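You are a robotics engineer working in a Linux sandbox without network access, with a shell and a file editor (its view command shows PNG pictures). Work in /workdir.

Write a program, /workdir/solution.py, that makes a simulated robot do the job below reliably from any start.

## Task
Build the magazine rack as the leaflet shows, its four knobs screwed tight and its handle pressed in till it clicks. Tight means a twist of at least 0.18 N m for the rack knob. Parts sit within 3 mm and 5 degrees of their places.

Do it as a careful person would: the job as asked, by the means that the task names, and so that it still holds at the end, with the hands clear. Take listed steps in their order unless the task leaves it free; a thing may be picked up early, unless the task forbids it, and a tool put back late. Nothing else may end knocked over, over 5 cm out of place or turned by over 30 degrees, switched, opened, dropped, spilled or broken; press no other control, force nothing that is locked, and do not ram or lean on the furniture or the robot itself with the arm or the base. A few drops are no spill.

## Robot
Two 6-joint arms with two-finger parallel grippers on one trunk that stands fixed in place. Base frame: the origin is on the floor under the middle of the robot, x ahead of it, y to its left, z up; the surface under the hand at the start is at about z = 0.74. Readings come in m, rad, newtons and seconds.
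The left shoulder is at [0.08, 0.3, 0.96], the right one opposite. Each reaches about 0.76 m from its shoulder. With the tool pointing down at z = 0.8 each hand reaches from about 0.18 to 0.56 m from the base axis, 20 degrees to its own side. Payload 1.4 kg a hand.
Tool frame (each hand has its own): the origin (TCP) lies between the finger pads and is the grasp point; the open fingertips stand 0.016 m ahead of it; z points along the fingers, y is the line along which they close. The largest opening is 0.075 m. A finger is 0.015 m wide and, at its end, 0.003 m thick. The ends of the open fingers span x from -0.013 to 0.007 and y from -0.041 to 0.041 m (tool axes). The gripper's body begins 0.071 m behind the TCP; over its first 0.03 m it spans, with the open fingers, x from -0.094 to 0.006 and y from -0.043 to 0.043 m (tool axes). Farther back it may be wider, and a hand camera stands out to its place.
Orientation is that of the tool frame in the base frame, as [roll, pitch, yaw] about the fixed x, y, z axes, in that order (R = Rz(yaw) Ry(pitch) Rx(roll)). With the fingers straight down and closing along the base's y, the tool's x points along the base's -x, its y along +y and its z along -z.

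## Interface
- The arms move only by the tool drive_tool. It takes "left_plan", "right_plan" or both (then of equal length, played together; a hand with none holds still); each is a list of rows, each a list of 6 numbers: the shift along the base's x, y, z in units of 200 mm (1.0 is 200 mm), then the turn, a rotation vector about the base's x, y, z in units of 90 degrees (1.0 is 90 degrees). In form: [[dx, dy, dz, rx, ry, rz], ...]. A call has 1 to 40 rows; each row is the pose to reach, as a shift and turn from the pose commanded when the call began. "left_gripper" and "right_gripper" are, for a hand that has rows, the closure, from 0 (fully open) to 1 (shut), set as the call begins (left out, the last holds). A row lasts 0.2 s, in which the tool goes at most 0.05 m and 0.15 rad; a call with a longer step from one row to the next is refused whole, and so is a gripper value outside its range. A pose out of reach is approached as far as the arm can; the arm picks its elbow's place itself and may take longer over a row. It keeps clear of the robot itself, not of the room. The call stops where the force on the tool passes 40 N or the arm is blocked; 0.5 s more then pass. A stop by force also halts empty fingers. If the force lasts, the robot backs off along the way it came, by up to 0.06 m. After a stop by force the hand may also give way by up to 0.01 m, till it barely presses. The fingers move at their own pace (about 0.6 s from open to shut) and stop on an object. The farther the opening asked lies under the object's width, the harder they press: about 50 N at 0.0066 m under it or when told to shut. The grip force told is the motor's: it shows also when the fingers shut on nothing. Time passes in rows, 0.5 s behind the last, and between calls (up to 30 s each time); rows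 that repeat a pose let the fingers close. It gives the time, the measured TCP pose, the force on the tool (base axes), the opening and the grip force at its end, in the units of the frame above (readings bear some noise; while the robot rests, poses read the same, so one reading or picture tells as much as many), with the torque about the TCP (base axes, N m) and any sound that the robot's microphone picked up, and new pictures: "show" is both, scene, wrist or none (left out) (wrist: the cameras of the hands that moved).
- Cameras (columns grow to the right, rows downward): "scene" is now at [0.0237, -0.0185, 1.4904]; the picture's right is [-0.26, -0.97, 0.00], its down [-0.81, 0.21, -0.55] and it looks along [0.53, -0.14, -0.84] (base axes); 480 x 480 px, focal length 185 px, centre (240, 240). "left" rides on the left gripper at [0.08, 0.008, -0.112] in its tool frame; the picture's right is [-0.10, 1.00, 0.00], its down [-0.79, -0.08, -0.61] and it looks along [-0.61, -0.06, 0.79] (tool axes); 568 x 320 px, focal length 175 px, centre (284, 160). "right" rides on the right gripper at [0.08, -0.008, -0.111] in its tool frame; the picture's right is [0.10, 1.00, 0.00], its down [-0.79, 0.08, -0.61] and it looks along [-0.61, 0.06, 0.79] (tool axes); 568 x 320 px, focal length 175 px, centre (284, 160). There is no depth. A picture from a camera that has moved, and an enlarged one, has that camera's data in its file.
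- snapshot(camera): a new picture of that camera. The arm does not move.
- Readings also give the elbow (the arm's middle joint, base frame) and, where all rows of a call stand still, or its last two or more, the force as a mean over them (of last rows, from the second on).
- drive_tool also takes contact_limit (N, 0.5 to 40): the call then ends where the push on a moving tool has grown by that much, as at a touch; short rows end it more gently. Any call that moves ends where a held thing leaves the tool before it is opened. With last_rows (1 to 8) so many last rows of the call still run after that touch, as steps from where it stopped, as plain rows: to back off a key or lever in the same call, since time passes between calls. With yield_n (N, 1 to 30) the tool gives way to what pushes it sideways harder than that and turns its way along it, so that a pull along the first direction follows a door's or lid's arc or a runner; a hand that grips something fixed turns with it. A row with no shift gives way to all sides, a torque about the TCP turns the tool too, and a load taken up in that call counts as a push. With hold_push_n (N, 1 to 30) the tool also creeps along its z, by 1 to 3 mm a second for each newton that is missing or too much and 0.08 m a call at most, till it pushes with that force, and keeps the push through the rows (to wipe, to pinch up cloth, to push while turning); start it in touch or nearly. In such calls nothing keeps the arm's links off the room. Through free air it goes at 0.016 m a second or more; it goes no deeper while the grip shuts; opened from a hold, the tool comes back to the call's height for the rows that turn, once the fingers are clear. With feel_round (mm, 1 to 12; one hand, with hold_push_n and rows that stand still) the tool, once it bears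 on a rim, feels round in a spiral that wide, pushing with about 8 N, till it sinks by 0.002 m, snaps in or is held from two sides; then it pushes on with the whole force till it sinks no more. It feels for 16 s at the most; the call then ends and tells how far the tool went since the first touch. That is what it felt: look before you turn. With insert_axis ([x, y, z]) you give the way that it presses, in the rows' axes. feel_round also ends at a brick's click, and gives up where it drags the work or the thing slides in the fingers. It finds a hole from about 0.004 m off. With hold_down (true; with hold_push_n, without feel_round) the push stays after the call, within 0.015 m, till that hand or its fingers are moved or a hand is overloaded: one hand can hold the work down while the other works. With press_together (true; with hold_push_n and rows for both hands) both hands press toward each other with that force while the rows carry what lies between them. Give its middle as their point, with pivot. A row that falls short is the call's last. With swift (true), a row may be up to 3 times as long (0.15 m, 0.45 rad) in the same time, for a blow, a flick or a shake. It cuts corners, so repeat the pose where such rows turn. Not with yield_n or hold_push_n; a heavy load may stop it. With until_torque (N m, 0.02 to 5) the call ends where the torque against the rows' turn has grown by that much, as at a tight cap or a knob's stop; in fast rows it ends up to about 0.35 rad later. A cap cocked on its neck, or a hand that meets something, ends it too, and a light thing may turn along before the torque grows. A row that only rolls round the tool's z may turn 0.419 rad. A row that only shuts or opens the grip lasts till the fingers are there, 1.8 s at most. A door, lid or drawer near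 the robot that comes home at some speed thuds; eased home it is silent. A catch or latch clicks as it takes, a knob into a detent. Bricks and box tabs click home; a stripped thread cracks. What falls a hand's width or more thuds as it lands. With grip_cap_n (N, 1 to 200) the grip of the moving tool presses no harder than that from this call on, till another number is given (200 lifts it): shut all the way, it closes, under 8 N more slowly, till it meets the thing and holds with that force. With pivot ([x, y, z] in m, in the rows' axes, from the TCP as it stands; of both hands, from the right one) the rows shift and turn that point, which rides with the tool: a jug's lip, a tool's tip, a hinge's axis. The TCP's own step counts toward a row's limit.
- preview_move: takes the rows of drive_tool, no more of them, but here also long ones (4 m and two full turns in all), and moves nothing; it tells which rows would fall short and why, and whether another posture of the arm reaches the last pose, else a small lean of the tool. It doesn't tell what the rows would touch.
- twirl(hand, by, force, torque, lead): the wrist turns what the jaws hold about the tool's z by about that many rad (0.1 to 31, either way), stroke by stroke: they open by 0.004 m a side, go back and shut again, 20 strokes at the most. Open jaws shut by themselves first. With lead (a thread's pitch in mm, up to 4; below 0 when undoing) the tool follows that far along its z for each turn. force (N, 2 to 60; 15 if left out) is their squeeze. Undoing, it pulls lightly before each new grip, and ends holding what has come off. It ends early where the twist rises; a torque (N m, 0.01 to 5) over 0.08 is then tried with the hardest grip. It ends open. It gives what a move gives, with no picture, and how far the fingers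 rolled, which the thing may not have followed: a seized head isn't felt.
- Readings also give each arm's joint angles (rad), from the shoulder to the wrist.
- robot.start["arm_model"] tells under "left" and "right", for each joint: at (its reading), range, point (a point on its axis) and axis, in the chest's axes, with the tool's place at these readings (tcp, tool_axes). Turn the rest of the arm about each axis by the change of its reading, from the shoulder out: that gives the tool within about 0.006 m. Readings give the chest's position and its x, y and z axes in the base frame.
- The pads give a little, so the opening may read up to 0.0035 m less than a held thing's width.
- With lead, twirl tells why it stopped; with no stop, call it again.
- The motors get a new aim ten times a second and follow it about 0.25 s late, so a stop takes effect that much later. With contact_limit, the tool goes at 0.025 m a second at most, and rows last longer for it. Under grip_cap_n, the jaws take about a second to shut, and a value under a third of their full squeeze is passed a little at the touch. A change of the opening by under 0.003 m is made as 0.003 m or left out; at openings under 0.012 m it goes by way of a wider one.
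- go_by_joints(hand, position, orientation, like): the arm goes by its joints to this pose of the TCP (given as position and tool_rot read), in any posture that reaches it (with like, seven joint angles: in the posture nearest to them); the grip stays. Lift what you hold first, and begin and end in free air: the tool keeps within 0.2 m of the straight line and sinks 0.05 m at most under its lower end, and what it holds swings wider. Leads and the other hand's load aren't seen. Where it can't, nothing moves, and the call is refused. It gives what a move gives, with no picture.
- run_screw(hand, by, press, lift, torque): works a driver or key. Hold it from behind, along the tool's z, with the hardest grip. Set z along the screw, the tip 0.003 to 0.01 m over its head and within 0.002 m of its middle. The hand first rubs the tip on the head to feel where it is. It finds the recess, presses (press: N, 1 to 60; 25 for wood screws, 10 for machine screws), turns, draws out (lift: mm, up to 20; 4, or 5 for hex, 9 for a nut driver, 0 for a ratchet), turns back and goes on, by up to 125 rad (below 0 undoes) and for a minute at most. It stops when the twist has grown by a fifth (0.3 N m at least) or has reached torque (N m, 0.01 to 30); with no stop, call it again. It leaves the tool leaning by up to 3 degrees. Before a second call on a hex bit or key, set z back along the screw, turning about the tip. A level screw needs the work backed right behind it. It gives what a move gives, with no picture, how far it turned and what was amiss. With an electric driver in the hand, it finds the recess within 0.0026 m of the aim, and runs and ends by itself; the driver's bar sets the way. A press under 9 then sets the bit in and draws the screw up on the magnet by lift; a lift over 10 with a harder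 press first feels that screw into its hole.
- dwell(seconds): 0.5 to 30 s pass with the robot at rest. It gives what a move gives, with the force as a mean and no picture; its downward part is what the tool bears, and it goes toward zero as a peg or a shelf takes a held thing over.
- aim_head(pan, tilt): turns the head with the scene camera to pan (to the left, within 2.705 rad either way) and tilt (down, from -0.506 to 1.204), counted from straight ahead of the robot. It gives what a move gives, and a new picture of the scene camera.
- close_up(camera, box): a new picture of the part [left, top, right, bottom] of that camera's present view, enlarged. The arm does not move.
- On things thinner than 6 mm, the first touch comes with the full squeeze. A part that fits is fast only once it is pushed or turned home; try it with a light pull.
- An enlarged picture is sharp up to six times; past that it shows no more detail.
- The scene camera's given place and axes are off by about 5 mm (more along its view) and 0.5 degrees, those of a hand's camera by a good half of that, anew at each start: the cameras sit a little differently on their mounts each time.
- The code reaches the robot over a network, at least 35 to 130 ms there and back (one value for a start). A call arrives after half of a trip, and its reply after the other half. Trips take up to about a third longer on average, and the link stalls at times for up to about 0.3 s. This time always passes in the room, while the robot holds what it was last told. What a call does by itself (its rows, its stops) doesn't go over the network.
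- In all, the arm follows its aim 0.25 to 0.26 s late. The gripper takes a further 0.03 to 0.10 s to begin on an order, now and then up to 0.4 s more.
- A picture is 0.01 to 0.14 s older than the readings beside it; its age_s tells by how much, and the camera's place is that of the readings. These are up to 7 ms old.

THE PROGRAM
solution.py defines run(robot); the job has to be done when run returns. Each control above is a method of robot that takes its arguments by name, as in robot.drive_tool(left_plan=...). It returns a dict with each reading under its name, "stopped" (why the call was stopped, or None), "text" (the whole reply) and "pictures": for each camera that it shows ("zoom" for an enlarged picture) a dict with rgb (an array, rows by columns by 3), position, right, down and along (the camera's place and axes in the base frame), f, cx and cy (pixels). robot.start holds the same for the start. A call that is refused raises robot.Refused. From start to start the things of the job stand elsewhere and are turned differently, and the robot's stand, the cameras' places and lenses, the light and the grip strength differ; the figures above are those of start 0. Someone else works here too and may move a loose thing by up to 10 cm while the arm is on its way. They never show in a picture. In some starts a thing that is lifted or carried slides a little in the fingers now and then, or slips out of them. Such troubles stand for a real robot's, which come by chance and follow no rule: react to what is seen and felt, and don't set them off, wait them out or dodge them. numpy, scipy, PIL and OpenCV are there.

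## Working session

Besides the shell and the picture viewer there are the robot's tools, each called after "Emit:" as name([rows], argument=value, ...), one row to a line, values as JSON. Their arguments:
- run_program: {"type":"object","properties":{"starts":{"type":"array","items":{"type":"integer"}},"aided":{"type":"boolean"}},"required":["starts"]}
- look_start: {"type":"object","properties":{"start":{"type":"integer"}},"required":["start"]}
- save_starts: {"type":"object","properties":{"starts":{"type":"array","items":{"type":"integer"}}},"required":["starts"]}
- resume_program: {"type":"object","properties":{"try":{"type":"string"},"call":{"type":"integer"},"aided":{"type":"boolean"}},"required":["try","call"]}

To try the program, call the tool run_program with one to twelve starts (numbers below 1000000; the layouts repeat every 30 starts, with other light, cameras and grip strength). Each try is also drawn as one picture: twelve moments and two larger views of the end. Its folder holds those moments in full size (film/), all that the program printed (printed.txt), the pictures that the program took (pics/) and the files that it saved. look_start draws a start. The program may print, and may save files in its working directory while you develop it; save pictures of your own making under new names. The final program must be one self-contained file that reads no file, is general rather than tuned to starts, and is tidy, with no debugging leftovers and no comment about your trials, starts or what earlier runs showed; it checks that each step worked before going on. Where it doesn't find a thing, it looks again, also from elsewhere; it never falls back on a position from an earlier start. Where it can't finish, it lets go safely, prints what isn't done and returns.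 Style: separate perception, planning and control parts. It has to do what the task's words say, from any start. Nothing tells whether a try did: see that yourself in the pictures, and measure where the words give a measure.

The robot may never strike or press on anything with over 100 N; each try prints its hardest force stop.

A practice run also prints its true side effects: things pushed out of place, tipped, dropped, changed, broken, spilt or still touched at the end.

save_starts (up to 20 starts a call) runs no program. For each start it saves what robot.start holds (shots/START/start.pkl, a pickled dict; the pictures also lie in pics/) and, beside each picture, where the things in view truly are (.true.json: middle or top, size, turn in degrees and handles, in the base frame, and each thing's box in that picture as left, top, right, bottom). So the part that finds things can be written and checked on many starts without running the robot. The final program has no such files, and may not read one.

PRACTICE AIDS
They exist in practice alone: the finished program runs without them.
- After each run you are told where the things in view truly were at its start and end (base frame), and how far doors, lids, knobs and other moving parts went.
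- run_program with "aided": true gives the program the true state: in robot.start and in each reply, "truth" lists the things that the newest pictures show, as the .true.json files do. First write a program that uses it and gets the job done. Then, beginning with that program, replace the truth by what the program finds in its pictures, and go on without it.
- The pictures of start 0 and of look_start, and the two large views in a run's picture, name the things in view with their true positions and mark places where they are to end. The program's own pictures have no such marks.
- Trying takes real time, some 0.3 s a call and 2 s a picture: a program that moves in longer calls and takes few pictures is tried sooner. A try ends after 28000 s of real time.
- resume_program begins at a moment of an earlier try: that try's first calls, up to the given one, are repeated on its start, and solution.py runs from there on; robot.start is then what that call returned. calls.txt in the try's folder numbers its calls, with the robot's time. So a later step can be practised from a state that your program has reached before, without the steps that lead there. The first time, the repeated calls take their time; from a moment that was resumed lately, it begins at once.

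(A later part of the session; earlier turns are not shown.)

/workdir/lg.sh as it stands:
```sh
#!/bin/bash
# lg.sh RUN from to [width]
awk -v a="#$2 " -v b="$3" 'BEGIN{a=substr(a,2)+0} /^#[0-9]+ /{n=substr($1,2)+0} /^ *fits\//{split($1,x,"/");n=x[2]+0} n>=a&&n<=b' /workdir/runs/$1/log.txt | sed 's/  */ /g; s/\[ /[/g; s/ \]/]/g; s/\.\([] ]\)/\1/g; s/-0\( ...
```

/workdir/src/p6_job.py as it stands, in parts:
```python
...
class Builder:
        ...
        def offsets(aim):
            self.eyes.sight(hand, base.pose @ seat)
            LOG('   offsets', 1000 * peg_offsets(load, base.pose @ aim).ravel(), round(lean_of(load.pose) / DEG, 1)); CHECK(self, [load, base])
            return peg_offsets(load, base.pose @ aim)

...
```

Emit:
run_program(starts=[4,5,8,9,10,11,12,13,14,15], aided=true)

```text
start 4: the program ran to its end; ended at 497 s after 426 calls; force stops 0; side effects: none; picture: runs/019_start4/film.png
truly, at the start (base frame, m): magazine rack base middle [0.564, 0.092, 0.823], turned 17.0 degrees; spindle middle [0.431, 0.412, 0.817], turned -67.0 degrees; spindle middle [0.45, 0.368, 0.817], turned -67.0 degrees; spindle middle [0.469, 0.324, 0.817], turned -67.0 degrees; spindle middle [0.488, 0.28, 0.817], turned -67.0 degrees; spindle middle [0.486, 0.436, 0.817], turned -67.0 degrees; spindle middle [0.505, 0.392, 0.817], turned -67.0 degrees; spindle middle [0.524, 0.348, 0.817], turned -67.0 degrees; spindle middle [0.543, 0.304, 0.817], turned -67.0 degrees; rack rail middle [0.561, -0.159, 0.75], turned -10.0 degrees; rack rail middle [0.565, -0.242, 0.75], turned -2.0 degrees; rack knob middle [0.61, 0.289, 0.751], turned -93.0 degrees; rack knob middle [0.359, 0.356, 0.751], turned 88.0 degrees; rack knob middle [0.542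, -0.088, 0.751], turned -89.0 degrees; rack knob middle [0.4, -0.086, 0.751], turned -68.0 degrees; rack handle middle [0.492, -0.347, 0.862], turned 16.0 degrees
truly, at the end (base frame, m): magazine rack base middle [0.429, 0.054, 0.823], turned 86.0 degrees; spindle middle [0.369, 0.031, 0.818], turned -109.0 degrees; spindle middle [0.366, -0.023, 0.818], turned 12.0 degrees; spindle middle [0.489, 0.078, 0.818], turned -48.0 degrees; spindle middle [0.482, -0.03, 0.818], turned -78.0 degrees; spindle middle [0.376, 0.138, 0.818], turned 177.0 degrees; spindle middle [0.373, 0.085, 0.818], turned -52.0 degrees; spindle middle [0.492, 0.131, 0.818], turned -124.0 degrees; spindle middle [0.485, 0.023, 0.818], turned -48.0 degrees; rack rail middle [0.561, -0.158, 0.75], turned -10.0 degrees; rack rail middle [0.574, -0.195, 0.75], turned -8.0 degrees; rack knob middle [0.399, 0.491, 0.751], turned -122.0 degrees; rack knob middle [0.359, 0.356, 0.751], turned 88.0 degrees; rack knob middle [0.403, -0.464, 0.751], turned -30.0 degrees; rack knob middle [0.387, -0.286, 0.751], turned 7.0 degrees; rack handle middle [0.492, -0.347, 0.862], turned 16.0 degrees
#398 Trouble while trying to set a rail: the rail slipped out of the fingers.
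#409 Trouble while trying to set a rail: no rail can be brought to its place.
#413 Trouble while trying to set a rail: no rail can be brought to its place.
#417 Trouble while trying to set a rail: no rail can be brought to its place.
#421 Trouble while trying to set a rail: no rail can be brought to its place.
#425 Trouble while trying to set a rail: no rail can be brought to its place.

start 5: the program ran to its end; ended at 1351 s after 1059 calls; force stops 0; side effects: rack handle is still touched; picture: runs/019_start5/film.png
truly, at the start (base frame, m): magazine rack base middle [0.539, 0.0, 0.823], turned 79.0 degrees; spindle middle [0.467, 0.373, 0.817], turned -121.0 degrees; spindle middle [0.442, 0.332, 0.817], turned -121.0 degrees; spindle middle [0.417, 0.291, 0.817], turned -121.0 degrees; spindle middle [0.543, 0.383, 0.817], turned -121.0 degrees; spindle middle [0.518, 0.342, 0.817], turned -121.0 degrees; spindle middle [0.493, 0.301, 0.817], turned -121.0 degrees; spindle middle [0.468, 0.26, 0.817], turned -121.0 degrees; rack rail middle [0.502, -0.211, 0.75], turned -1.0 degrees; rack rail middle [0.409, -0.28, 0.75], turned 6.0 degrees; rack knob middle [0.37, 0.161, 0.751], turned -122.0 degrees; rack knob middle [0.278, -0.129, 0.751], turned -123.0 degrees; rack knob middle [0.319, 0.165, 0.751], turned -98.0 degrees; rack knob middle [0.389, -0.151, 0.751], turned 66.0 degrees; rack handle middle [0.576, -0.382, 0.861], turned -10.0 degrees; spindle holder middle [0.48, 0.337, 0.756], turned -121.0 degrees
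truly, at the end (base frame, m): magazine rack base middle [0.354, -0.014, 0.823], turned 83.0 degrees; spindle middle [0.286, -0.086, 0.818], turned 129.0 degrees; spindle middle [0.293, -0.033, 0.818], turned -177.0 degrees; spindle middle [0.422, 0.059, 0.818], turned -130.0 degrees; spindle middle [0.408, -0.048, 0.818], turned -53.0 degrees; spindle middle [0.307, 0.074, 0.818], turned 129.0 degrees; spindle middle [0.3, 0.021, 0.818], turned -51.0 degrees; spindle middle [0.415, 0.005, 0.818], turned -66.0 degrees; spindle middle [0.401, -0.102, 0.818], turned 174.0 degrees; rack rail middle [0.411, -0.022, 0.887], turned 83.0 degrees; rack rail middle [0.296, -0.006, 0.887], turned 83.0 degrees; rack knob middle [0.314, 0.127, 0.908], turned -92.0 degrees; rack knob middle [0.279, -0.14, 0.908], turned -90.0 degrees; rack knob middle [0.429, 0.113, 0.908], turned -128.0 degrees; rack knob middle [0.394, -0.155, 0.908], turned 31.0 degrees; rack handle middle [0.358, -0.009, 0.869], turned 82.0 degrees
#578 Trouble while trying to screw a knob tight: the right hand's camera does not show what it should.
#915 Trouble while trying to press in the handle: the handle does not click.
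#946 Trouble while trying to press in the handle: the handle does not click.
#974 Trouble while trying to press in the handle: the handle does not click.
#1002 Trouble while trying to press in the handle: the handle does not click.
#1029 Trouble while trying to press in the handle: the handle does not click.
#1058 Trouble while trying to press in the handle: the handle does not click.

start 8: the program ran to its end; ended at 1382 s after 1142 calls; force stops 0; side effects: none; picture: runs/019_start8/film.png
truly, at the start (base frame, m): magazine rack base middle [0.591, -0.08, 0.823], turned -96.0 degrees; spindle middle [0.532, 0.313, 0.817], turned -117.0 degrees; spindle middle [0.51, 0.271, 0.817], turned -117.0 degrees; spindle middle [0.488, 0.228, 0.817], turned -117.0 degrees; spindle middle [0.466, 0.185, 0.817], turned -117.0 degrees; spindle middle [0.586, 0.286, 0.817], turned -117.0 degrees; spindle middle [0.564, 0.243, 0.817], turned -117.0 degrees; spindle middle [0.542, 0.201, 0.817], turned -117.0 degrees; spindle middle [0.52, 0.158, 0.817], turned -117.0 degrees; rack rail middle [0.551, -0.323, 0.75], turned 174.0 degrees; rack rail middle [0.563, -0.384, 0.75], turned 1.0 degrees; rack knob middle [0.375, -0.248, 0.751], turned -109.0 degrees; rack knob middle [0.45, -0.209, 0.751], turned -1.0 degrees; rack knob middle [0.397, -0.017, 0.751], turned -179.0 degrees; rack knob middle [0.414, -0.15, 0.751], turned 23.0 degrees; rack handle middle [0.563, -0.493, 0.861], turned 16.0 degrees
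truly, at the end (base frame, m): magazine rack base middle [0.424, -0.043, 0.823], turned -90.0 degrees; spindle middle [0.366, -0.016, 0.818], turned -122.0 degrees; spindle middle [0.366, -0.07, 0.818], turned -45.0 degrees; spindle middle [0.481, 0.039, 0.818], turned -104.0 degrees; spindle middle [0.482, -0.069, 0.818], turned -135.0 degrees; spindle middle [0.365, 0.038, 0.818], turned 164.0 degrees; spindle middle [0.366, -0.124, 0.818], turned 134.0 degrees; spindle middle [0.482, -0.015, 0.818], turned -120.0 degrees; spindle middle [0.482, -0.123, 0.818], turned -166.0 degrees; rack rail middle [0.481, -0.042, 0.887], turned -90.0 degrees; rack rail middle [0.366, -0.042, 0.887], turned 90.0 degrees; rack knob middle [0.366, -0.178, 0.908], turned 2.0 degrees; rack knob middle [0.482, -0.178, 0.908], turned 91.0 degrees; rack knob middle [0.365, 0.092, 0.908], turned -141.0 degrees; rack knob middle [0.481, 0.092, 0.908], turned 76.0 degrees; rack handle middle [0.424, -0.043, 0.864], turned 90.0 degrees
#34 Trouble while trying to place the base: the knob is no longer where it was.
#849 Trouble while trying to screw a knob tight: the knob does not lie in the fingers as it should.
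#1006 Trouble while trying to press in the handle: the handle does not click.
#1033 Trouble while trying to press in the handle: the handle does not click.
#1062 Trouble while trying to press in the handle: the handle does not click.
#1105 Trouble while trying to press in the handle: the handle does not click.

start 9: the program ran to its end; ended at 1194 s after 892 calls; force stops 0; side effects: none; picture: runs/019_start9/film.png
truly, at the start (base frame, m): magazine rack base middle [0.549, 0.044, 0.823], turned -89.0 degrees; spindle middle [0.499, 0.45, 0.817], turned -87.0 degrees; spindle middle [0.502, 0.402, 0.817], turned -87.0 degrees; spindle middle [0.505, 0.354, 0.817], turned -87.0 degrees; spindle middle [0.508, 0.306, 0.817], turned -87.0 degrees; spindle middle [0.559, 0.454, 0.817], turned -87.0 degrees; spindle middle [0.562, 0.406, 0.817], turned -87.0 degrees; spindle middle [0.565, 0.358, 0.817], turned -87.0 degrees; spindle middle [0.567, 0.31, 0.817], turned -87.0 degrees; rack rail middle [0.459, -0.164, 0.75], turned 8.0 degrees; rack rail middle [0.464, -0.237, 0.75], turned -4.0 degrees; rack knob middle [0.394, 0.21, 0.751], turned -84.0 degrees; rack knob middle [0.523, 0.239, 0.751], turned 100.0 degrees; rack knob middle [0.388, 0.11, 0.751], turned 168.0 degrees; rack knob middle [0.362, 0.013, 0.751], turned -87.0 degrees; rack handle middle [0.496, -0.352, 0.861], turned -2.0 degrees
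truly, at the end (base frame, m): magazine rack base middle [0.381, 0.04, 0.823], turned -93.0 degrees; spindle middle [0.442, 0.119, 0.818], turned 163.0 degrees; spindle middle [0.44, 0.065, 0.818], turned -47.0 degrees; spindle middle [0.438, 0.011, 0.818], turned -47.0 degrees; spindle middle [0.435, -0.043, 0.818], turned -107.0 degrees; spindle middle [0.326, 0.124, 0.818], turned 177.0 degrees; spindle middle [0.324, 0.07, 0.818], turned -123.0 degrees; spindle middle [0.322, 0.016, 0.818], turned -168.0 degrees; spindle middle [0.319, -0.038, 0.818], turned -168.0 degrees; rack rail middle [0.323, 0.042, 0.887], turned 88.0 degrees; rack rail middle [0.439, 0.038, 0.887], turned 88.0 degrees; rack knob middle [0.329, 0.178, 0.908], turned 57.0 degrees; rack knob middle [0.445, 0.173, 0.908], turned 155.0 degrees; rack knob middle [0.317, -0.092, 0.908], turned 145.0 degrees; rack knob middle [0.433, -0.097, 0.908], turned -51.0 degrees; rack handle middle [0.381, 0.04, 0.864], turned 88.0 degrees

start 10: the program ran to its end; ended at 1160 s after 849 calls; force stops 0; side effects: none; picture: runs/019_start10/film.png
truly, at the start (base frame, m): magazine rack base middle [0.466, 0.05, 0.823], turned -88.0 degrees; spindle middle [0.478, 0.448, 0.817], turned -115.0 degrees; spindle middle [0.458, 0.404, 0.817], turned -115.0 degrees; spindle middle [0.437, 0.361, 0.817], turned -115.0 degrees; spindle middle [0.417, 0.317, 0.817], turned -115.0 degrees; spindle middle [0.532, 0.422, 0.817], turned -115.0 degrees; spindle middle [0.512, 0.379, 0.817], turned -115.0 degrees; spindle middle [0.492, 0.335, 0.817], turned -115.0 degrees; spindle middle [0.471, 0.292, 0.817], turned -115.0 degrees; rack rail middle [0.474, -0.183, 0.75], turned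 -180.0 degrees; rack rail middle [0.435, -0.245, 0.75], turned -1.0 degrees; rack knob middle [0.317, 0.346, 0.751], turned -153.0 degrees; rack knob middle [0.328, 0.167, 0.751], turned -83.0 degrees; rack knob middle [0.275, -0.165, 0.751], turned 156.0 degrees; rack knob middle [0.306, 0.084, 0.751], turned 140.0 degrees; rack handle middle [0.546, -0.35, 0.861], turned -16.0 degrees
truly, at the end (base frame, m): magazine rack base middle [0.336, 0.025, 0.823], turned -91.0 degrees; spindle middle [0.276, -0.055, 0.818], turned 119.0 degrees; spindle middle [0.277, -0.001, 0.818], turned -166.0 degrees; spindle middle [0.396, 0.105, 0.818], turned -121.0 degrees; spindle middle [0.393, -0.004, 0.818], turned -46.0 degrees; spindle middle [0.28, 0.107, 0.818], turned 134.0 degrees; spindle middle [0.279, 0.053, 0.818], turned -106.0 degrees; spindle middle [0.394, 0.051, 0.818], turned -61.0 degrees; spindle middle [0.392, -0.058, 0.818], turned -91.0 degrees; rack rail middle [0.394, 0.023, 0.887], turned -91.0 degrees; rack rail middle [0.278, 0.025, 0.887], turned 89.0 degrees; rack knob middle [0.397, 0.159, 0.908], turned -176.0 degrees; rack knob middle [0.281, 0.161, 0.908], turned 28.0 degrees; rack knob middle [0.275, -0.109, 0.908], turned -61.0 degrees; rack knob middle [0.391, -0.111, 0.908], turned 118.0 degrees; rack handle middle [0.336, 0.025, 0.864], turned 89.0 degrees

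start 11: the program ran to its end; ended at 1323 s after 1015 calls; force stops 1, the hardest at 40 N; side effects: rack handle is still touched; picture: runs/019_start11/film.png
truly, at the start (base frame, m): magazine rack base middle [0.589, -0.033, 0.823], turned -92.0 degrees; spindle middle [0.46, 0.352, 0.817], turned -88.0 degrees; spindle middle [0.461, 0.304, 0.817], turned -88.0 degrees; spindle middle [0.463, 0.256, 0.817], turned -88.0 degrees; spindle middle [0.464, 0.208, 0.817], turned -88.0 degrees; spindle middle [0.519, 0.354, 0.817], turned -88.0 degrees; spindle middle [0.521, 0.306, 0.817], turned -88.0 degrees; spindle middle [0.523, 0.258, 0.817], turned -88.0 degrees; spindle middle [0.524, 0.21, 0.817], turned -88.0 degrees; rack rail middle [0.49, -0.247, 0.75], turned -5.0 degrees; rack rail middle [0.513, -0.365, 0.75], turned -3.0 degrees; rack knob middle [0.404, -0.106, 0.751], turned -153.0 degrees; rack knob middle [0.464, 0.153, 0.751], turned -3.0 degrees; rack knob middle [0.349, -0.023, 0.751], turned 150.0 degrees; rack knob middle [0.371, 0.041, 0.751], turned -42.0 degrees; rack handle middle [0.518, -0.442, 0.861], turned 1.0 degrees
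truly, at the end (base frame, m): magazine rack base middle [0.378, -0.011, 0.823], turned -91.0 degrees; spindle middle [0.32, -0.038, 0.818], turned -106.0 degrees; spindle middle [0.32, -0.092, 0.818], turned -105.0 degrees; spindle middle [0.437, 0.015, 0.818], turned -46.0 degrees; spindle middle [0.436, -0.093, 0.818], turned -75.0 degrees; spindle middle [0.322, 0.07, 0.818], turned 179.0 degrees; spindle middle [0.321, 0.016, 0.818], turned -46.0 degrees; spindle middle [0.437, 0.069, 0.818], turned -121.0 degrees; spindle middle [0.436, -0.039, 0.818], turned -45.0 degrees; rack rail middle [0.436, -0.013, 0.887], turned 89.0 degrees; rack rail middle [0.321, -0.011, 0.887], turned 89.0 degrees; rack knob middle [0.322, 0.124, 0.908], turned 140.0 degrees; rack knob middle [0.438, 0.123, 0.908], turned -38.0 degrees; rack knob middle [0.319, -0.146, 0.908], turned -174.0 degrees; rack knob middle [0.435, -0.147, 0.908], turned -4.0 degrees; rack handle middle [0.383, -0.007, 0.868], turned 89.0 degrees
#42 Trouble while trying to place the base: the knob slipped out of the fingers.
#53 Trouble while trying to place the base: the knob is no longer where it was.
#873 Trouble while trying to press in the handle: the handle does not click.
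#901 Trouble while trying to press in the handle: the handle does not click.
#929 Trouble while trying to press in the handle: the handle does not click.
#958 Trouble while trying to press in the handle: the handle does not click.
#985 Trouble while trying to press in the handle: the handle does not click.
#1014 Trouble while trying to press in the handle: the handle does not click.

start 12: the program ran to its end; ended at 1396 s after 1075 calls; force stops 0; side effects: rack handle is still touched; picture: runs/019_start12/film.png
truly, at the start (base frame, m): magazine rack base middle [0.571, -0.061, 0.823], turned -108.0 degrees; spindle middle [0.484, 0.331, 0.817], turned -115.0 degrees; spindle middle [0.464, 0.287, 0.817], turned -115.0 degrees; spindle middle [0.444, 0.244, 0.817], turned -115.0 degrees; spindle middle [0.424, 0.2, 0.817], turned -115.0 degrees; spindle middle [0.539, 0.306, 0.817], turned -115.0 degrees; spindle middle [0.519, 0.262, 0.817], turned -115.0 degrees; spindle middle [0.499, 0.219, 0.817], turned -115.0 degrees; spindle middle [0.479, 0.175, 0.817], turned -115.0 degrees; rack rail middle [0.492, -0.264, 0.75], turned 2.0 degrees; rack rail middle [0.533, -0.333, 0.75], turned 1.0 degrees; rack knob middle [0.392, 0.044, 0.751], turned -57.0 degrees; rack knob middle [0.327, 0.002, 0.751], turned 68.0 degrees; rack knob middle [0.316, 0.125, 0.751], turned -82.0 degrees; rack knob middle [0.39, -0.139, 0.751], turned -54.0 degrees; rack handle middle [0.59, -0.421, 0.861], turned 12.0 degrees
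truly, at the end (base frame, m): magazine rack base middle [0.367, -0.028, 0.823], turned -91.0 degrees; spindle middle [0.309, 0.0, 0.818], turned -121.0 degrees; spindle middle [0.308, -0.108, 0.818], turned -120.0 degrees; spindle middle [0.426, 0.053, 0.818], turned -121.0 degrees; spindle middle [0.424, -0.055, 0.818], turned -60.0 degrees; spindle middle [0.31, 0.054, 0.818], turned 149.0 degrees; spindle middle [0.308, -0.054, 0.818], turned -61.0 degrees; spindle middle [0.425, -0.001, 0.818], turned -60.0 degrees; spindle middle [0.424, -0.109, 0.818], turned -166.0 degrees; rack rail middle [0.425, -0.028, 0.887], turned 89.0 degrees; rack rail middle [0.309, -0.027, 0.887], turned 89.0 degrees; rack knob middle [0.31, 0.108, 0.908], turned 37.0 degrees; rack knob middle [0.307, -0.162, 0.908], turned 99.0 degrees; rack knob middle [0.426, 0.107, 0.908], turned -131.0 degrees; rack knob middle [0.423, -0.163, 0.908], turned 12.0 degrees; rack handle middle [0.367, -0.026, 0.865], turned 89.0 degrees
#61 Trouble while trying to place the base: the knob slipped out of the fingers.
#670 Trouble while trying to screw a knob tight: the knob slipped out of the fingers.
#909 Trouble while trying to press in the handle: the handle does not click.
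#936 Trouble while trying to press in the handle: the handle does not click.
#967 Trouble while trying to press in the handle: the handle does not click.
#1006 Trouble while trying to press in the handle: the handle does not click.
#1041 Trouble while trying to press in the handle: the handle does not click.
#1074 Trouble while trying to press in the handle: the handle does not click.

start 13: the program ran to its end; ended at 1218 s after 883 calls; force stops 0; side effects: none; picture: runs/019_start13/film.png
truly, at the start (base frame, m): magazine rack base middle [0.552, -0.007, 0.823], turned -85.0 degrees; spindle middle [0.453, 0.362, 0.817], turned -88.0 degrees; spindle middle [0.454, 0.314, 0.817], turned -88.0 degrees; spindle middle [0.456, 0.266, 0.817], turned -88.0 degrees; spindle middle [0.457, 0.218, 0.817], turned -88.0 degrees; spindle middle [0.513, 0.364, 0.817], turned -88.0 degrees; spindle middle [0.514, 0.316, 0.817], turned -88.0 degrees; spindle middle [0.516, 0.268, 0.817], turned -88.0 degrees; spindle middle [0.517, 0.22, 0.817], turned -88.0 degrees; rack rail middle [0.457, -0.214, 0.75], turned -1.0 degrees; rack rail middle [0.528, -0.295, 0.75], turned 172.0 degrees; rack knob middle [0.319, 0.032, 0.751], turned 129.0 degrees; rack knob middle [0.384, 0.359, 0.751], turned -41.0 degrees; rack knob middle [0.339, -0.106, 0.751], turned -121.0 degrees; rack knob middle [0.428, 0.065, 0.751], turned -79.0 degrees; rack handle middle [0.503, -0.409, 0.861], turned -13.0 degrees
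truly, at the end (base frame, m): magazine rack base middle [0.372, 0.006, 0.823], turned -89.0 degrees; spindle middle [0.315, -0.022, 0.818], turned -103.0 degrees; spindle middle [0.316, -0.076, 0.818], turned -103.0 degrees; spindle middle [0.429, 0.034, 0.818], turned -45.0 degrees; spindle middle [0.431, -0.074, 0.818], turned -74.0 degrees; spindle middle [0.313, 0.086, 0.818], turned -179.0 degrees; spindle middle [0.314, 0.032, 0.818], turned -43.0 degrees; spindle middle [0.429, 0.088, 0.818], turned -120.0 degrees; spindle middle [0.431, -0.02, 0.818], turned -44.0 degrees; rack rail middle [0.43, 0.008, 0.887], turned 91.0 degrees; rack rail middle [0.315, 0.004, 0.887], turned -89.0 degrees; rack knob middle [0.316, -0.13, 0.908], turned 169.0 degrees; rack knob middle [0.311, 0.14, 0.908], turned -48.0 degrees; rack knob middle [0.432, -0.128, 0.908], turned -82.0 degrees; rack knob middle [0.427, 0.142, 0.908], turned 177.0 degrees; rack handle middle [0.372, 0.006, 0.864], turned 91.0 degrees
#531 Trouble while trying to screw a knob tight: the right hand was stopped: stopped in row 10 (right hand): the held thing left the tool; the commanded pose is now the measured one.

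start 14: the program ran to its end; ended at 1145 s after 874 calls; force stops 0; side effects: none; picture: runs/019_start14/film.png
truly, at the start (base frame, m): magazine rack base middle [0.525, -0.063, 0.823], turned -94.0 degrees; spindle middle [0.46, 0.359, 0.817], turned -96.0 degrees; spindle middle [0.455, 0.311, 0.817], turned -96.0 degrees; spindle middle [0.45, 0.263, 0.817], turned -96.0 degrees; spindle middle [0.445, 0.215, 0.817], turned -96.0 degrees; spindle middle [0.52, 0.352, 0.817], turned -96.0 degrees; spindle middle [0.515, 0.304, 0.817], turned -96.0 degrees; spindle middle [0.509, 0.257, 0.817], turned -96.0 degrees; spindle middle [0.504, 0.209, 0.817], turned -96.0 degrees; rack rail middle [0.466, -0.278, 0.75], turned -2.0 degrees; rack rail middle [0.495, -0.327, 0.75], turned 0.0 degrees; rack knob middle [0.578, 0.133, 0.751], turned -122.0 degrees; rack knob middle [0.38, -0.156, 0.751], turned 93.0 degrees; rack knob middle [0.396, -0.1, 0.751], turned -98.0 degrees; rack knob middle [0.333, -0.211, 0.751], turned 47.0 degrees; rack handle middle [0.507, -0.457, 0.861], turned 34.0 degrees
truly, at the end (base frame, m): magazine rack base middle [0.374, -0.008, 0.823], turned -90.0 degrees; spindle middle [0.316, -0.035, 0.818], turned -120.0 degrees; spindle middle [0.316, -0.089, 0.818], turned -121.0 degrees; spindle middle [0.432, 0.019, 0.818], turned -45.0 degrees; spindle middle [0.432, -0.089, 0.818], turned -75.0 degrees; spindle middle [0.316, 0.073, 0.818], turned 165.0 degrees; spindle middle [0.316, 0.019, 0.818], turned -105.0 degrees; spindle middle [0.432, 0.073, 0.818], turned -121.0 degrees; spindle middle [0.432, -0.035, 0.818], turned -120.0 degrees; rack rail middle [0.431, -0.008, 0.887], turned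 90.0 degrees; rack rail middle [0.316, -0.008, 0.887], turned 90.0 degrees; rack knob middle [0.316, 0.127, 0.908], turned -100.0 degrees; rack knob middle [0.432, -0.143, 0.908], turned 133.0 degrees; rack knob middle [0.432, 0.127, 0.908], turned -126.0 degrees; rack knob middle [0.316, -0.143, 0.908], turned 146.0 degrees; rack handle middle [0.374, -0.008, 0.864], turned 90.0 degrees
#53 Trouble while trying to place the base: the knob is no longer where it was.

start 15: the program ran to its end; ended at 1050 s after 793 calls; force stops 0; side effects: rack knob is still touched; picture: runs/019_start15/film.png
truly, at the start (base frame, m): magazine rack base middle [0.529, 0.069, 0.823], turned 172.0 degrees; spindle middle [0.408, 0.41, 0.817], turned -87.0 degrees; spindle middle [0.411, 0.362, 0.817], turned -87.0 degrees; spindle middle [0.414, 0.315, 0.817], turned -87.0 degrees; spindle middle [0.416, 0.267, 0.817], turned -87.0 degrees; spindle middle [0.468, 0.414, 0.817], turned -87.0 degrees; spindle middle [0.471, 0.366, 0.817], turned -87.0 degrees; spindle middle [0.473, 0.318, 0.817], turned -87.0 degrees; spindle middle [0.476, 0.27, 0.817], turned -87.0 degrees; rack rail middle [0.46, -0.221, 0.75], turned 0.0 degrees; rack rail middle [0.482, -0.271, 0.75], turned -3.0 degrees; rack knob middle [0.325, 0.31, 0.751], turned 95.0 degrees; rack knob middle [0.327, 0.211, 0.751], turned 5.0 degrees; rack knob middle [0.523, -0.07, 0.751], turned 174.0 degrees; rack knob middle [0.598, -0.098, 0.751], turned -20.0 degrees; rack handle middle [0.457, -0.37, 0.862], turned -11.0 degrees
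truly, at the end (base frame, m): magazine rack base middle [0.404, -0.049, 0.823], turned 81.0 degrees; spindle middle [0.343, -0.067, 0.818], turned -133.0 degrees; spindle middle [0.334, -0.12, 0.818], turned -111.0 degrees; spindle middle [0.465, -0.032, 0.818], turned -53.0 degrees; spindle middle [0.448, -0.138, 0.818], turned -88.0 degrees; spindle middle [0.359, 0.04, 0.818], turned 160.0 degrees; spindle middle [0.351, -0.013, 0.818], turned -54.0 degrees; spindle middle [0.474, 0.022, 0.818], turned -133.0 degrees; spindle middle [0.457, -0.085, 0.818], turned -50.0 degrees; rack rail middle [0.461, -0.058, 0.887], turned 81.0 degrees; rack rail middle [0.347, -0.041, 0.887], turned 81.0 degrees; rack knob middle [0.325, 0.31, 0.751], turned 95.0 degrees; rack knob middle [0.327, 0.211, 0.751], turned 5.0 degrees; rack knob middle [0.433, -0.451, 0.751], turned 24.0 degrees; rack knob middle [0.44, -0.191, 0.908], turned 50.0 degrees; rack handle middle [0.457, -0.37, 0.862], turned -11.0 degrees
#579 Trouble while trying to screw a knob tight: the right hand's camera does not show what it should.
#619 Trouble while trying to screw a knob tight: the right hand was stopped: stopped in row 12 (right hand): the held thing left the tool; the commanded pose is now the measured one.
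#648 Trouble while trying to screw a knob tight: the right hand was stopped: stopped in row 12 (right hand): the held thing left the tool; the commanded pose is now the measured one.
#697 Trouble while trying to screw a knob tight: the right hand was stopped: stopped in row 1 (right hand): the held thing left the tool; the commanded pose is now the measured one.
#734 Trouble while trying to screw a knob tight: the right hand was stopped: stopped in row 12 (right hand): the held thing left the tool; the commanded pose is now the measured one.
#792 Trouble while trying to screw a knob tight: the right hand was stopped: stopped in row 12 (right hand): the held thing left the tool; the commanded pose is now the measured one.
```

```bash
cd /workdir; cat > sm.sh <<'E'
#!/bin/bash
# brief summary of runs
for r in "$@"; do echo -n "${r#*start}: "
grep -E "offsets|checkpoint|peak|heard|!!|REFUSED|out of reach|Error" /workdir/runs/$r/log.txt | sed -E 's/ *offsets.*/./; s/== checkpoint (\w+) (a |the |on a |in the )?(\w).* call ([0-9]+).*/\3\4/; s/^s[0-9]+$/s/; s/^(#[0-9]+).*heard: ([^|]*).*/<\1 \2>/; s/^(#[0-9]+).*out of reach.*/<reach>/; s/ *peak 0/p/; s/^!!.*/!/' | tr '\n' ' ' | sed -E 's/\. /./g; s/s /s/g; s/^v4 p[0-9]+ //'; echo; done
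E
./sm.sh $(cd runs; ls -d 019_*); ./lg.sh 019_start5 893 920 250 | grep -v "truth base"
```

```text
10: b100 ...s...s..s..s...s..s..s...s...r410 .....r455 ..p.0 p.0 p.47 k546 ..p.44 k630 ...p.0 p.54 k726 ..p.43 k805 ...<#840 snap> h846 r848 
11: ! ! b148 ..s..s..s..s..s..s..s....s...r441 ...r472 ..p.46 k571 ..p.43 k659 ..p.44 k749 ...p.43 k837 ...! ...! ...! ...! ...! ...! 
12: ! b151 ..s..s..s..s..s..s...s..s......r456 ...r488 ..p.46 k578 ..p.48 k659 ! ...p.0 p.5 k773 ..p.0 p.0 p.0 p.43 k874 ...! ...! ....! .....! ....! ....! 
13: b116 ..s..s..s..s....s..s..s..s.....r421 ...r453 ..! p.46 k569 ..p.48 k660 ..p.47 k751 ..p.0 p.0 p.49 k840 ...<#874 snap> h880 r882 
14: ! b106 ..s...s...s..s..s....s..s...s.....r446 .....r494 ..p.0 p.44 k581 ..p.45 k664 ..p.46 k747 ..p.5 k830 ...<#865 snap> h871 r873 
15: b107 ..s..s.......s..s...s..s..s....s...r430 ......r474 ..p.06 ! ! ! ! ! ! 
4: b119 ..s..s..s..s..s...s..s...s! ! ! ! ! ! 
5: b134 ..s..s..s...s..s..s..s..s...r422 ...r455 ...p.07 ! p.49 k605 ...p.49 k698 ...p.0 p.48 k792 ..p.45 k880 ...! ....! ...! ...! ...! ...! 
8: ! b126 ..s.....s..s..s..s..s...s...s....r454 ....r492 ..p.44 k573 ...p.62 k666 ....p.0 p.12 p.0 p.2 p.49 k808 ..! ......p.0 p.46 k958 .....! ...! ...! ......! ...<#1133 snap> h1139 r1141 
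9: b117 ..s...s..s...s..s...s..s..s...r422 ...r454 ...p.5 k550 ..p.45 k644 ...<reach> p.43 k738 ..p.0 p.12 p.49 k850 ...<#883 snap> h889 r891 
 fits/893 0.1s [(198, 293)] left hand[-1.9 -1.2 -1.7 0.1 0 0.1](0, 0)
#894 1205s R 21r [-224.7 374.7 -30.3 -2.1 0.8 92.9] p[353.2 -11.4 998.9] F[0.1 0.2 0.6] T[0.01, 0.08, 0.01] w21.3 g57 
 fits/897 0.4s [(442, 492), (289, 377), (166, 185)] left hand[-0.6 0.8 -0.7 -0.2 0 0](0, 0) right hand[2.4 -1.1 0 0.1 0.3 0](276, 350) base[0 -1.5 0 0 0 0.1](595, 677) handle[-2.9 0.5 2 0 0.6 0.1](276, 350)
#898 1206s R 2r [-0.7 3.2 -10 1 0.2 0.4] p[354 -9.2 987.9] F[0.8 -0.1 -0.5] T[-0.06, -0.03, 0.0] w21.3 g56 
#899 1207s R 2r [-0.3 1.1 0.1 0.2 0 0.1] p[353.3 -8.5 987.8] F[-1.2 -2.3 -1.9] T[-0.03, 0.01, -0.02] w21.3 g56 
#900 1208s R 2r [0 0.8 0.1 0.2 0 0.1] p[353.8 -7.1 987.6] F[0.5 0.7 0.8] T[-0.05, 0.01, -0.05] w21.3 g56 
#901 1209s R 2r [-0.3 0.2 0.2 0 0 0.1] p[353.7 -7.2 987.5] F[1.5 0.6 -0.6] T[-0.07, 0.01, -0.03] w21.3 g56 
 fits/904 0.5s [(476, 528), (269, 366), (180, 202)] left hand[0.2 -0.2 0.4 0.1 0 -0.1](0, 0) right hand[0.8 0 0.4 0 0.1 0](287, 361) base[-0.1 0 0 0 0 0](615, 708) handle[0 0.2 0.3 0.1 0 -0.1](287, 361)
 offsets [0.5 -0.4 18.8 0.8 -0.4 18.6] 0.1
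 truth handle at [354 -14 882] err [3.9 -0.1 0.2] yaw 82.7/82.0 tilt 0.1/0
#905 1211s {contact_limit: 15} R 3r [-0.1 0.2 -11 0 -0.1 0.1] p[352.7 -6.8 976.3] F[1.6 1.2 0.2] T[-0.08, 0.0, -0.01] w21.3 g56 
 fits/908 0.4s [(471, 537), (257, 356), (178, 201)] left hand[-0.5 0 -0.3 0 0 0](0, 0) right hand[0.7 -0.3 0.2 0.1 0.2 0](252, 355) base[0.1 0 0 0 0 0](626, 709) handle[0 -0.2 0.4 0 -0.2 0](252, 355)
 offsets [0.2 -0.5 7.6 0.3 -0.5 7.7] 0.2
 truth handle at [354 -15 871] err [3.3 0.7 0.2] yaw 82.7/82.0 tilt 0.2/0
#909 1213s {contact_limit: 15} R 3r [-0.2 0.7 -11.3 -0.1 0.1 0.1] p[353.4 -5.2 968.9] F[-5.4 -4.8 2.7] T[0.06, 0.01, -0.04] w21.3 g56 
 fits/912 0.4s [(470, 532), (258, 359), (181, 210)] left hand[-0.3 0 0 0 0 0](0, 0) right hand[0 -0.3 -0.6 0.1 0 0](280, 374) base[0 -0.1 0 0 0 0](603, 699) handle[-2.5 1 0.2 0.3 0.6 -0.1](280, 374)
 offsets [0.2 0.2 1.6 0.6 0.2 1] 0.2
 truth handle at [354 -14 865] err [3.9 0.8 -0.2] yaw 82.7/82.0 tilt 0.2/0
#913 1215s {contact_limit: 20} R 2r [-0.1 0.3 -6 0.5 -0.3 0.1] p[353.2 -3.7 967.5] F[0 -4.8 13.3] T[-0.03, 0.13, -0.02] w21.3 g56 
#914 1216s {contact_limit: 30} R 2r [0 0 -6 0 0 0] p[353.4 -3.4 966.2] F[-3.1 -9 21.1] T[0.02, 0.14, 0.04] w21.3 g56 
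#915 1217s {contact_limit: 38} R 2r [0 0 -6 0 0 0] p[353.6 -2.9 961.7] F[-3.2 -10.6 22.6] T[0.09, 0.09, 0.02] w21.3 g56 
!! Trouble while trying to press in the handle: the handle does not click.
#916 1218s L 5r [0.3 0.7 54.5 0 0.1 0.1] p[516.2 283.2 1093] F[-5.7 -0.9 -4.2] T[0.0, -0.01, 0.02] w41.6 g0 
#917 1220s R 7r [0.7 3 74.1 1.9 -0.6 0] p[355.5 -2.5 1021] F[2.8 0.8 -1.5] T[-0.04, -0.13, -0.04] w21.3 g56 
#918 1225s L 20r [-320.9 237.9 -45.9 -23.5 19.4 127.7] p[195.1 518.7 1046.6] F[0.8 2.6 2.8] T[-0.02, -0.02, -0.03] w41.6 g0 
 fits/920 0.2s [(180, 265), (187, 245)] base[-0.2 0.2 0 0 0 0](265, 289) handle stand[0 -0.1 0 0 0 -0.1](14, 20) spindle tray[0 0.3 0 0 0 0](33, 34)
```

```bash
cd /workdir && for s in 9 10 13 14 8 11 12; do echo == $s; grep -E "contact_limit': (20|30|38)" runs/019_start$s/log.txt | sed -E "s/ +/ /g; s/^(#[0-9]+).*limit': ([0-9]+).* p\[[^]]* ([0-9.]+) ?\] F(\[[^]]*\]).* (w[0-9.]+ g[0-9]+)(.*)/\1 \2 z\3 F\4 \5\6/" | cut -c1-80 | tail -6; done; ./lg.sh 019_start5 921 932 300 | grep -E "handle\[" | sed -E 's/.*handle\[/handle[/'
```

```text
== 9
#882 20 z975.1 F[ 2.1 0.2 12.6] w21.4 g59 
#883 30 z972.8 F[-1.3 -4.2 16.3] w21.4 g59 heard: snap
== 10
#839 20 z971. F[-1.3 -2.2 12.5] w21.1 g57 
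#840 30 z969.3 F[-2.1 -6. 18.8] w21.1 g57 heard: snap
== 13
#873 20 z969. F[ 2.6 -0.1 12.7] w21.0 g54 
#874 30 z967. F[ 0.7 -3. 19.2] w21.0 g54 heard: snap
== 14
#864 20 z969.8 F[ 1.7 -0.7 10.9] w21.3 g51 
#865 30 z967.1 F[-1.1 -5.7 17.5] w21.3 g51 heard: snap
== 8
#1103 20 z977.7 F[-2.8 -4.2 7.8] w21.1 g58 
#1104 30 z977. F[-2.8 -5.5 9.1] w21.1 g58 
#1105 38 z975.6 F[ -3. -11.6 15.6] w21.1 g58 
#1131 20 z978. F[-0.8 -0.9 6.5] w21.1 g58 
#1132 30 z976.6 F[-2.7 -5.4 9.9] w21.1 g58 
#1133 38 z974.3 F[ -3.6 -11. 14.1] w21.4 g58 heard: snap
== 11
#983 20 z956.1 F[ 0. -1.5 5.2] w20.9 g54 stops so far: 1, the hardest at 40 N
#984 30 z955.8 F[-0.5 -1.9 8.4] w20.9 g54 stops so far: 1, the hardest at 40 N
#985 38 z955.5 F[-1.5 -3.3 10.3] w21.1 g53 stops so far: 1, the hardest at 40 N
#1012 20 z954.1 F[-3.1 -1.9 8.2] w20.9 g54 stops so far: 1, the hardest at 40 N
#1013 30 z954. F[-2.9 -4.4 9.3] w20.9 g54 stops so far: 1, the hardest at 40 N
#1014 38 z953.9 F[-4.7 -5. 9.8] w21.1 g54 stops so far: 1, the hardest at 40 N
== 12
#1039 20 z963. F[-4.5 -5.6 7.1] w21.1 g50 
#1040 30 z962.3 F[-2.4 -8.5 12.2] w21.1 g50 
#1041 38 z961.1 F[ -2.8 -11. 14.3] w21.1 g50 
#1072 20 z962.8 F[-1.5 -3.1 5.1] w21.1 g50 
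#1073 30 z961.5 F[-3.5 -3.9 9.5] w21.1 g50 
#1074 38 z960.4 F[-0.9 -9.9 16.9] w21.1 g50 
handle[-10.2 3.8 0.3 1 3 -0.2](278, 352)
handle[-0.6 0.4 0.1 0.1 0.3 0](268, 355)
```

```bash
cd /workdir && ./lg.sh 019_start15 484 582 190 | grep -vE "truth base|^ fits|truth knob" | sed -E 's/\{(swift: True, )?(grip_cap_n: 12, )?right_gripper: /{/' | awk 'NR<16 || NR>62'
```

```text
#484 522s R 2r [-0.6 -0.3 -0.1 -0.1 0 -0.1] p[355.5 -451.5 758.1] F[-4 0.6 1] T[0.03, -0.02, -0.01] w39.7 g0 
#485 523s {1.0} R 3r [0 0 0 0 0 0] p[355.8 -451.6 758.1] F[0.1 0.3 1.9] T[0.01, 0.03, 0.03] w25.4 g58 
#486 525s R 4r [0.4 -0.3 39.9 -0.1 0 -0.1] p[355.9 -450.9 795.8] F[1.5 -1.4 -3.5] T[-0.01, -0.07, 0.03] w25.4 g58 
#487 532s R 24r [79.4 302.9 254.7 -12.8 -15.2 122.7] p[432.8 -149.3 1051.2] F[-4.1 -2.3 -3.1] T[-0.04, 0.05, -0.02] w25.4 g58 
#488 534s R 7r [-7.3 34.2 -117.3 -6 11.9 11] p[426.7 -113.9 938.4] F[-0.7 -0.2 0.8] T[0.0, 0.01, -0.03] w25.4 g58 
#490 536s {contact_limit: 15} R 7r [4.3 0.2 -26.1 0.8 -0.2 0.3] p[430.8 -114.9 912.6] F[4.3 3.4 9] T[-0.05, 0.1, -0.01] w25.4 g58 
 touch [-0.1 -0.5 -3.5 -0.2 -0.4 -0.2]
#492 538s R 4r [-0.3 -25.6 25.9 0 0 -0.1] p[431.1 -136.8 931.7] F[-0.2 0.7 -2.3] T[0.05, 0.02, 0.02] w25.4 g58 
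#497 541s R 2r [1 -2.9 -8.3 -0.2 0.1 -0.2] p[431.9 -141.1 924.7] F[3.1 2.1 0.5] T[0.04, 0.04, -0.03] w25.4 g58 
 offsets [0.4 -1.1 12.2] 0.4
#502 543s {contact_limit: 15} R 3r [-0.4 1 -11.3 -0.1 -0.1 -0.1] p[431.3 -141.3 918.4] F[3.8 2.8 10] T[-0.09, 0.26, -0.01] w25.4 g58 
 offsets [-0.2 -0.9 7.1] 0.3
#507 548s R 17r [4.9 0.3 1.6 0.8 6.7 -119.6] p[434.4 -140.5 919.7] F[4.7 3.1 10.1] T[-0.36, 0.28, 0.1] w25.4 g58 
#508 549s {0.44} R 1r [0 0 0 0 0 0] p[435.6 -141 918] F[-0.9 0.2 1.6] T[0.02, 0.05, 0.02] w42.6 g0 
#509 550s R 1r [-1.7 1.2 7.3 1.1 4.5 3.2] p[435.9 -141.2 923.3] F[-6.9 -1.5 -1.4] T[0.03, 0.01, -0.06] w42.6 g0 
#557 651s R 4r [-1.6 -12.1 -1.7 -3.1 0.6 -3] p[438.9 -127.1 918.4] F[-4.3 6.7 5.4] T[0.04, -0.09, 0.05] w0.0 g44 
#558 652s R 4r [-2 -10.7 -0.6 -2.6 0.5 -2.2] p[439.6 -134.3 916.3] F[4 11.7 10.1] T[-0.01, 0.11, 0.04] w0.0 g43 
#559 654s R 4r [-2.3 -2.9 1.3 -0.9 0.5 -2.4] p[437.3 -147.1 915.2] F[-3.4 3.9 1.5] T[0.17, 0.0, 0.06] w0.0 g43 
#560 655s R 4r [-0.4 9.4 2.7 2.1 -0.4 -2.5] p[436.4 -145.8 917.9] F[-5.1 0.6 -1.9] T[0.12, -0.05, 0.02] w0.0 g42 
#561 657s R 4r [0.6 8.2 0 2 -0.3 -2.7] p[434.8 -144.4 918] F[-3.3 -0.4 -2.1] T[0.06, -0.08, 0.04] w0.0 g43 
#562 658s R 4r [2.2 6.9 -0.1 1.9 -0.4 -2.4] p[433.2 -141.4 920.2] F[-4.3 -1.5 -1.2] T[0.0, -0.04, 0.03] w0.0 g43 
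#563 660s R 4r [3.8 4 -2.2 1.4 -0.6 -2.5] p[435.6 -139.1 918.3] F[-5.2 -3.1 -1.1] T[-0.04, -0.01, 0.03] w0.0 g43 
#564 661s R 4r [1.3 1.5 -0.2 0 -0.4 -2.6] p[435.9 -136.5 916.9] F[-1.8 -0.5 -1.5] T[0.08, 0.01, 0.01] w0.0 g44 
#565 662s R 4r [0.7 -0.4 0.7 0 0.2 -2.5] p[439.1 -136.2 919.1] F[-6.4 -1.7 -0.1] T[0.03, 0.0, 0.0] w0.0 g43 
#566 664s R 4r [-0.9 -0.4 -0.4 -0.1 0.3 -2.6] p[438.2 -136 918.5] F[-0.3 0 0.4] T[0.04, -0.03, 0.05] w0.0 g43 
#567 665s R 4r [-0.4 -0.4 -0.1 0 0.2 -2.4] p[437.1 -136.7 917.8] F[2 1 1.6] T[0.0, 0.02, -0.01] w0.0 g43 
#568 666s R 4r [0.1 -0.1 0.2 0 0.1 -2.5] p[436.6 -137.1 917.8] F[-4.9 -1.7 -1] T[0.0, 0.01, 0.04] w0.0 g43 
#569 668s R 4r [0.4 0.1 0.3 0 0.1 -2.5] p[438.1 -136.9 919] F[-5.6 -1.6 -1.3] T[0.03, -0.05, 0.02] w0.0 g43 
#570 669s R 4r [-0.2 0.1 -0.2 -0.1 0.3 -2.5] p[438.5 -136.2 918] F[-6.2 -1.8 -1.3] T[0.03, 0.01, 0.04] w0.0 g44 
#571 671s R 4r [-0.4 -0.2 0.2 0 0.1 -2.6] p[439 -137.7 918.6] F[-6 -2.4 -0.7] T[-0.03, -0.04, 0.01] w0.0 g43 
#572 672s R 4r [-0.5 0.4 0 0 0.1 -2.5] p[436.8 -136.7 917.9] F[-4.4 -1.7 -1.6] T[0.03, 0.04, 0.05] w0.0 g43 
#573 674s R 4r [0.4 0 0.4 0 0.1 -2.4] p[437.2 -136.2 919] F[0.4 0.5 0.8] T[0.04, -0.01, 0.02] w0.0 g42 
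#574 675s R 4r [0.3 -0.1 -0.1 0.1 0.2 -2.5] p[437.6 -137.4 919.2] F[-5.1 -1.7 -1.6] T[-0.01, -0.04, 0.05] w0.0 g43 
#575 676s R 4r [0.2 0.4 -0.1 0.1 0.1 -2.5] p[435.9 -136.9 916.9] F[0.2 0.5 -1.9] T[0.0, 0.01, 0.0] w0.0 g43 
#576 678s {0.44} R 1r [0 0 0 0 0 0] p[433 -127.8 919.6] F[-0.6 4.1 2.2] T[-0.06, -0.03, 0.03] w41.9 g0 
 peak 0.06
#577 678s R 1r [5.1 -8.6 -0.6 -2.3 -0.7 -4.7] p[436 -128.9 919.3] F[-9.8 3.9 -3.6] T[0.09, -0.04, 0.0] w41.8 g0 
#578 680s {0.49} R 7r [1.4 -10.2 -1.5 -1.3 -7 88.1] p[436.6 -154.9 912.9] F[5 2.9 -0.4] T[0.05, 0.06, -0.05] w37.8 g0 
!! Trouble while trying to screw a knob tight: the right hands camera does not show what it should.
#580 682s {left_gripper: 0.45} L 1r [0 0 0 0 0 0] p[531.1 295.9 1035] F[-0.9 1.1 0] T[-0.05, 0.04, 0.03] w41.6 g0 
#581 683s L 5r [-0.7 -0.3 53.8 -0.1 0 0] p[530.7 296.4 1088.2] F[-8.3 -2.1 -5.2] T[-0.01, -0.07, -0.06] w41.6 g0 
#582 685s R 5r [-0.5 -0.8 59.8 -0.2 0.1 0.1] p[442.5 -154.7 974.1] F[-3.6 -1.2 -1.8] T[0.09, 0.02, -0.06] w37.8 g0 
```

```bash
cd /workdir && f(){ ./lg.sh $1 $2 $3 220 | grep -vE "truth base|truth knob" | sed -E 's/\{(swift: True, )?(grip_cap_n: 12, )?(right|left)_gripper: /{/; s/ [0-9.]+s / /'; }; f 019_start15 509 518; echo ...; f 019_start15 548 556; echo; f 019_start5 548 556
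```

```text
#509 R 1r [-1.7 1.2 7.3 1.1 4.5 3.2] p[435.9 -141.2 923.3] F[-6.9 -1.5 -1.4] T[0.03, 0.01, -0.06] w42.6 g0 
#510 {0.49} R 9r [-3.3 -2.4 -2.2 -0.5 -6.4 123.2] p[430.6 -144 920.2] F[5.4 1.8 1.6] T[0.03, 0.06, -0.03] w38.6 g0 
 fits/511 [(82, 125)] right hand[1.3 -0.1 0.4 0 0.2 0.2](0, 0) base[1.2 0.8 0 0 0 0](79, 114) knob[0 0 0.2 0 0 0](20, 22)
 height 5.7 centre [0.1 -4.4 -2.4 -0.2 -0.1 -0.8]
#512 {1.0} R 12r [4.5 5.8 6.1 1.3 9.8 -175.2] p[435.4 -139.4 926.5] F[6.2 1.3 3.9] T[-0.01, 0.14, 0.06] w26.1 g15 
#513 {0.49} R 12r [-5 -1.7 -4.2 -1.1 -9.6 175.4] p[429.7 -139.1 921.9] F[-1.5 -1.6 -1.5] T[0.02, 0.03, -0.05] w38.1 g0 
 fits/514 [(89, 134)] right hand[0 -0.2 -0.4 0.1 0.1 0](0, 0) base[-0.3 -0.5 0 0 0 0.1](85, 123) knob[0 0 -0.4 0 0 0](18, 22)
 height 5.3 centre [-1.1 1.5 0 -0.3 0.4 -0.6]
#515 {1.0} R 12r [6.1 1.7 4.1 1 9.8 -175.4] p[435.7 -139.4 926.2] F[7.7 0.1 2] T[-0.02, 0.14, 0.13] w26.6 g16 
#516 {0.49} R 12r [-4.9 -1.9 -4.3 -0.9 -9.6 175.5] p[430.9 -139.3 922.1] F[5.3 3.5 0.9] T[0.01, 0.02, 0.0] w37.4 g0 
 fits/517 [(88, 131)] right hand[0.2 0 0.4 0 0 0.1](0, 0) base[0 0.2 0 0 0 0.1](83, 119) knob[0 0 -0.1 0 0 0](20, 23)
 height 5.2 centre [0 0.9 -0.3 -0.4 0.5 -0.6]
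#518 {1.0} R 12r [5.2 2.1 4.8 1.1 9.6 -175.4] p[435.7 -138.2 927.4] F[7.6 0.4 1.4] T[0.15, 0.02, 0.02] w25.9 g16 
...
#548 {1.0} R 12r [4.8 0.1 4.5 0 9.2 -174.7] p[439.9 -139.4 922.9] F[2.5 0.4 0.6] T[-0.04, 0.0, 0.07] w26.1 g10 
#549 {0.49} R 12r [-4.7 -0.3 -4.6 0.1 -9.3 174.3] p[435.5 -137.8 919.1] F[6.4 2.8 0.2] T[0.02, 0.06, -0.03] w38.1 g0 
 fits/550 [(89, 130)] right hand[0.3 0 0.3 0 0.1 0](0, 0) base[0 -0.1 0 0 0 0](85, 118) knob[0 0 -0.4 0 0 0](18, 23)
 height 1.1 centre [0.1 1.7 0.8 -0.5 1 -1.4]
#551 {1.0} R 12r [5.1 0.8 3.6 -0.5 9.2 -174.3] p[444.2 -146.2 920] F[-5.5 -6.3 -2.5] T[0.08, -0.03, 0.03] w24.2 g10 
#552 {0.49} R 12r [-8.8 6.8 -1.7 -1.1 -6.2 175.2] p[433.1 -130.5 919.6] F[3 1.4 0.9] T[-0.03, 0.03, -0.04] w38.1 g0 
 fits/553 [(82, 128)] right hand[0.1 0.1 -0.2 0 0.1 0.1](0, 0) base[0.2 -1.2 0 0 0 0.2](74, 115) knob[0 0 -0.4 0 0 0](16, 21)
 height 0.8 centre [-3.8 8.6 2.4 -2.7 -0.5 -0.9]
#554 {1.0} R 3r [0 0 0 0 0 0] p[433.3 -130.6 919.1] F[0.1 0.2 -0.3] T[-0.03, -0.01, -0.02] w25.3 g58 
#555 {until_torque: 0.15} R 24r [4.6 -5.9 -0.3 2.8 2.7 -83.5] p[438.7 -122.7 920.4] F[-0.7 0.7 0] T[0.06, -0.02, 0.0] w0.0 g43 STOP row 11 (right hand): the held thing left the tool; the commanded pose is now the me
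#556 R 4r [-1.8 -15.3 -2.7 -4.1 1 -2.3] p[438.5 -125.8 919.5] F[-5.7 3.1 1.9] T[-0.04, -0.05, 0.0] w0.0 g43 

#548 {0.49} R 12r [-5.3 7.7 2.7 -7.5 4.8 174.5] p[383.9 -123.2 921.4] F[5 2.7 1.3] T[0.0, 0.03, -0.04] w37.5 g0 
 fits/549 [(100, 132)] right hand[0.2 0.1 0.4 0 0 0.2](0, 0) base[0 -0.1 0 0 0 0.2](84, 116) knob[0 0 -0.2 0 0 0](17, 23)
 height 0.9 centre [-6.2 7.4 0.3 -2.7 -0.9 -1.6]
#550 {1.0} R 12r [5.7 -7.7 -2.6 7.5 -5.5 -173.7] p[395.9 -138.7 917.9] F[6.3 -2.4 3.8] T[0.07, 0.02, 0.09] w24.6 g12 
#551 {0.49} R 12r [-6.4 8.4 3 -8.3 6.5 174.2] p[383.5 -124 921.8] F[5 2.5 0.1] T[-0.07, 0.0, -0.05] w38.3 g0 
 fits/552 [(96, 125)] right hand[0.2 0.4 0 -0.1 0 0](0, 0) base[0.2 -0.4 0 0 0 0.1](79, 108) knob[0 0 -0.3 0 0 0](18, 24)
 height 0.6 centre [-6.9 5.5 0.9 -3.9 -1.4 -1.3]
#553 {1.0} R 3r [0 0 0 0 0 0] p[385.9 -122 921.7] F[2.8 1.2 -0.2] T[-0.02, -0.11, -0.03] w25.4 g57 
#554 {until_torque: 0.15} R 24r [4.7 -7.6 -2.9 6.9 -1.4 -82.1] p[391.1 -114.7 920.5] F[0.1 1.1 -0.6] T[0.06, -0.01, -0.05] w0.0 g40 STOP row 11 (right hand): the held thing left the tool; the commanded pose is now t
#555 R 4r [-0.8 -15.1 -0.7 -4.3 0.5 -1.6] p[390.7 -118.1 919.9] F[-1.4 4.7 4.8] T[-0.02, 0.03, 0.05] w0.0 g40 
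#556 R 4r [-0.4 -11.7 -0.1 -3.3 0 -3.1] p[390.7 -119.1 919] F[1.3 10.1 9.6] T[-0.01, 0.1, 0.05] w0.0 g40 
```

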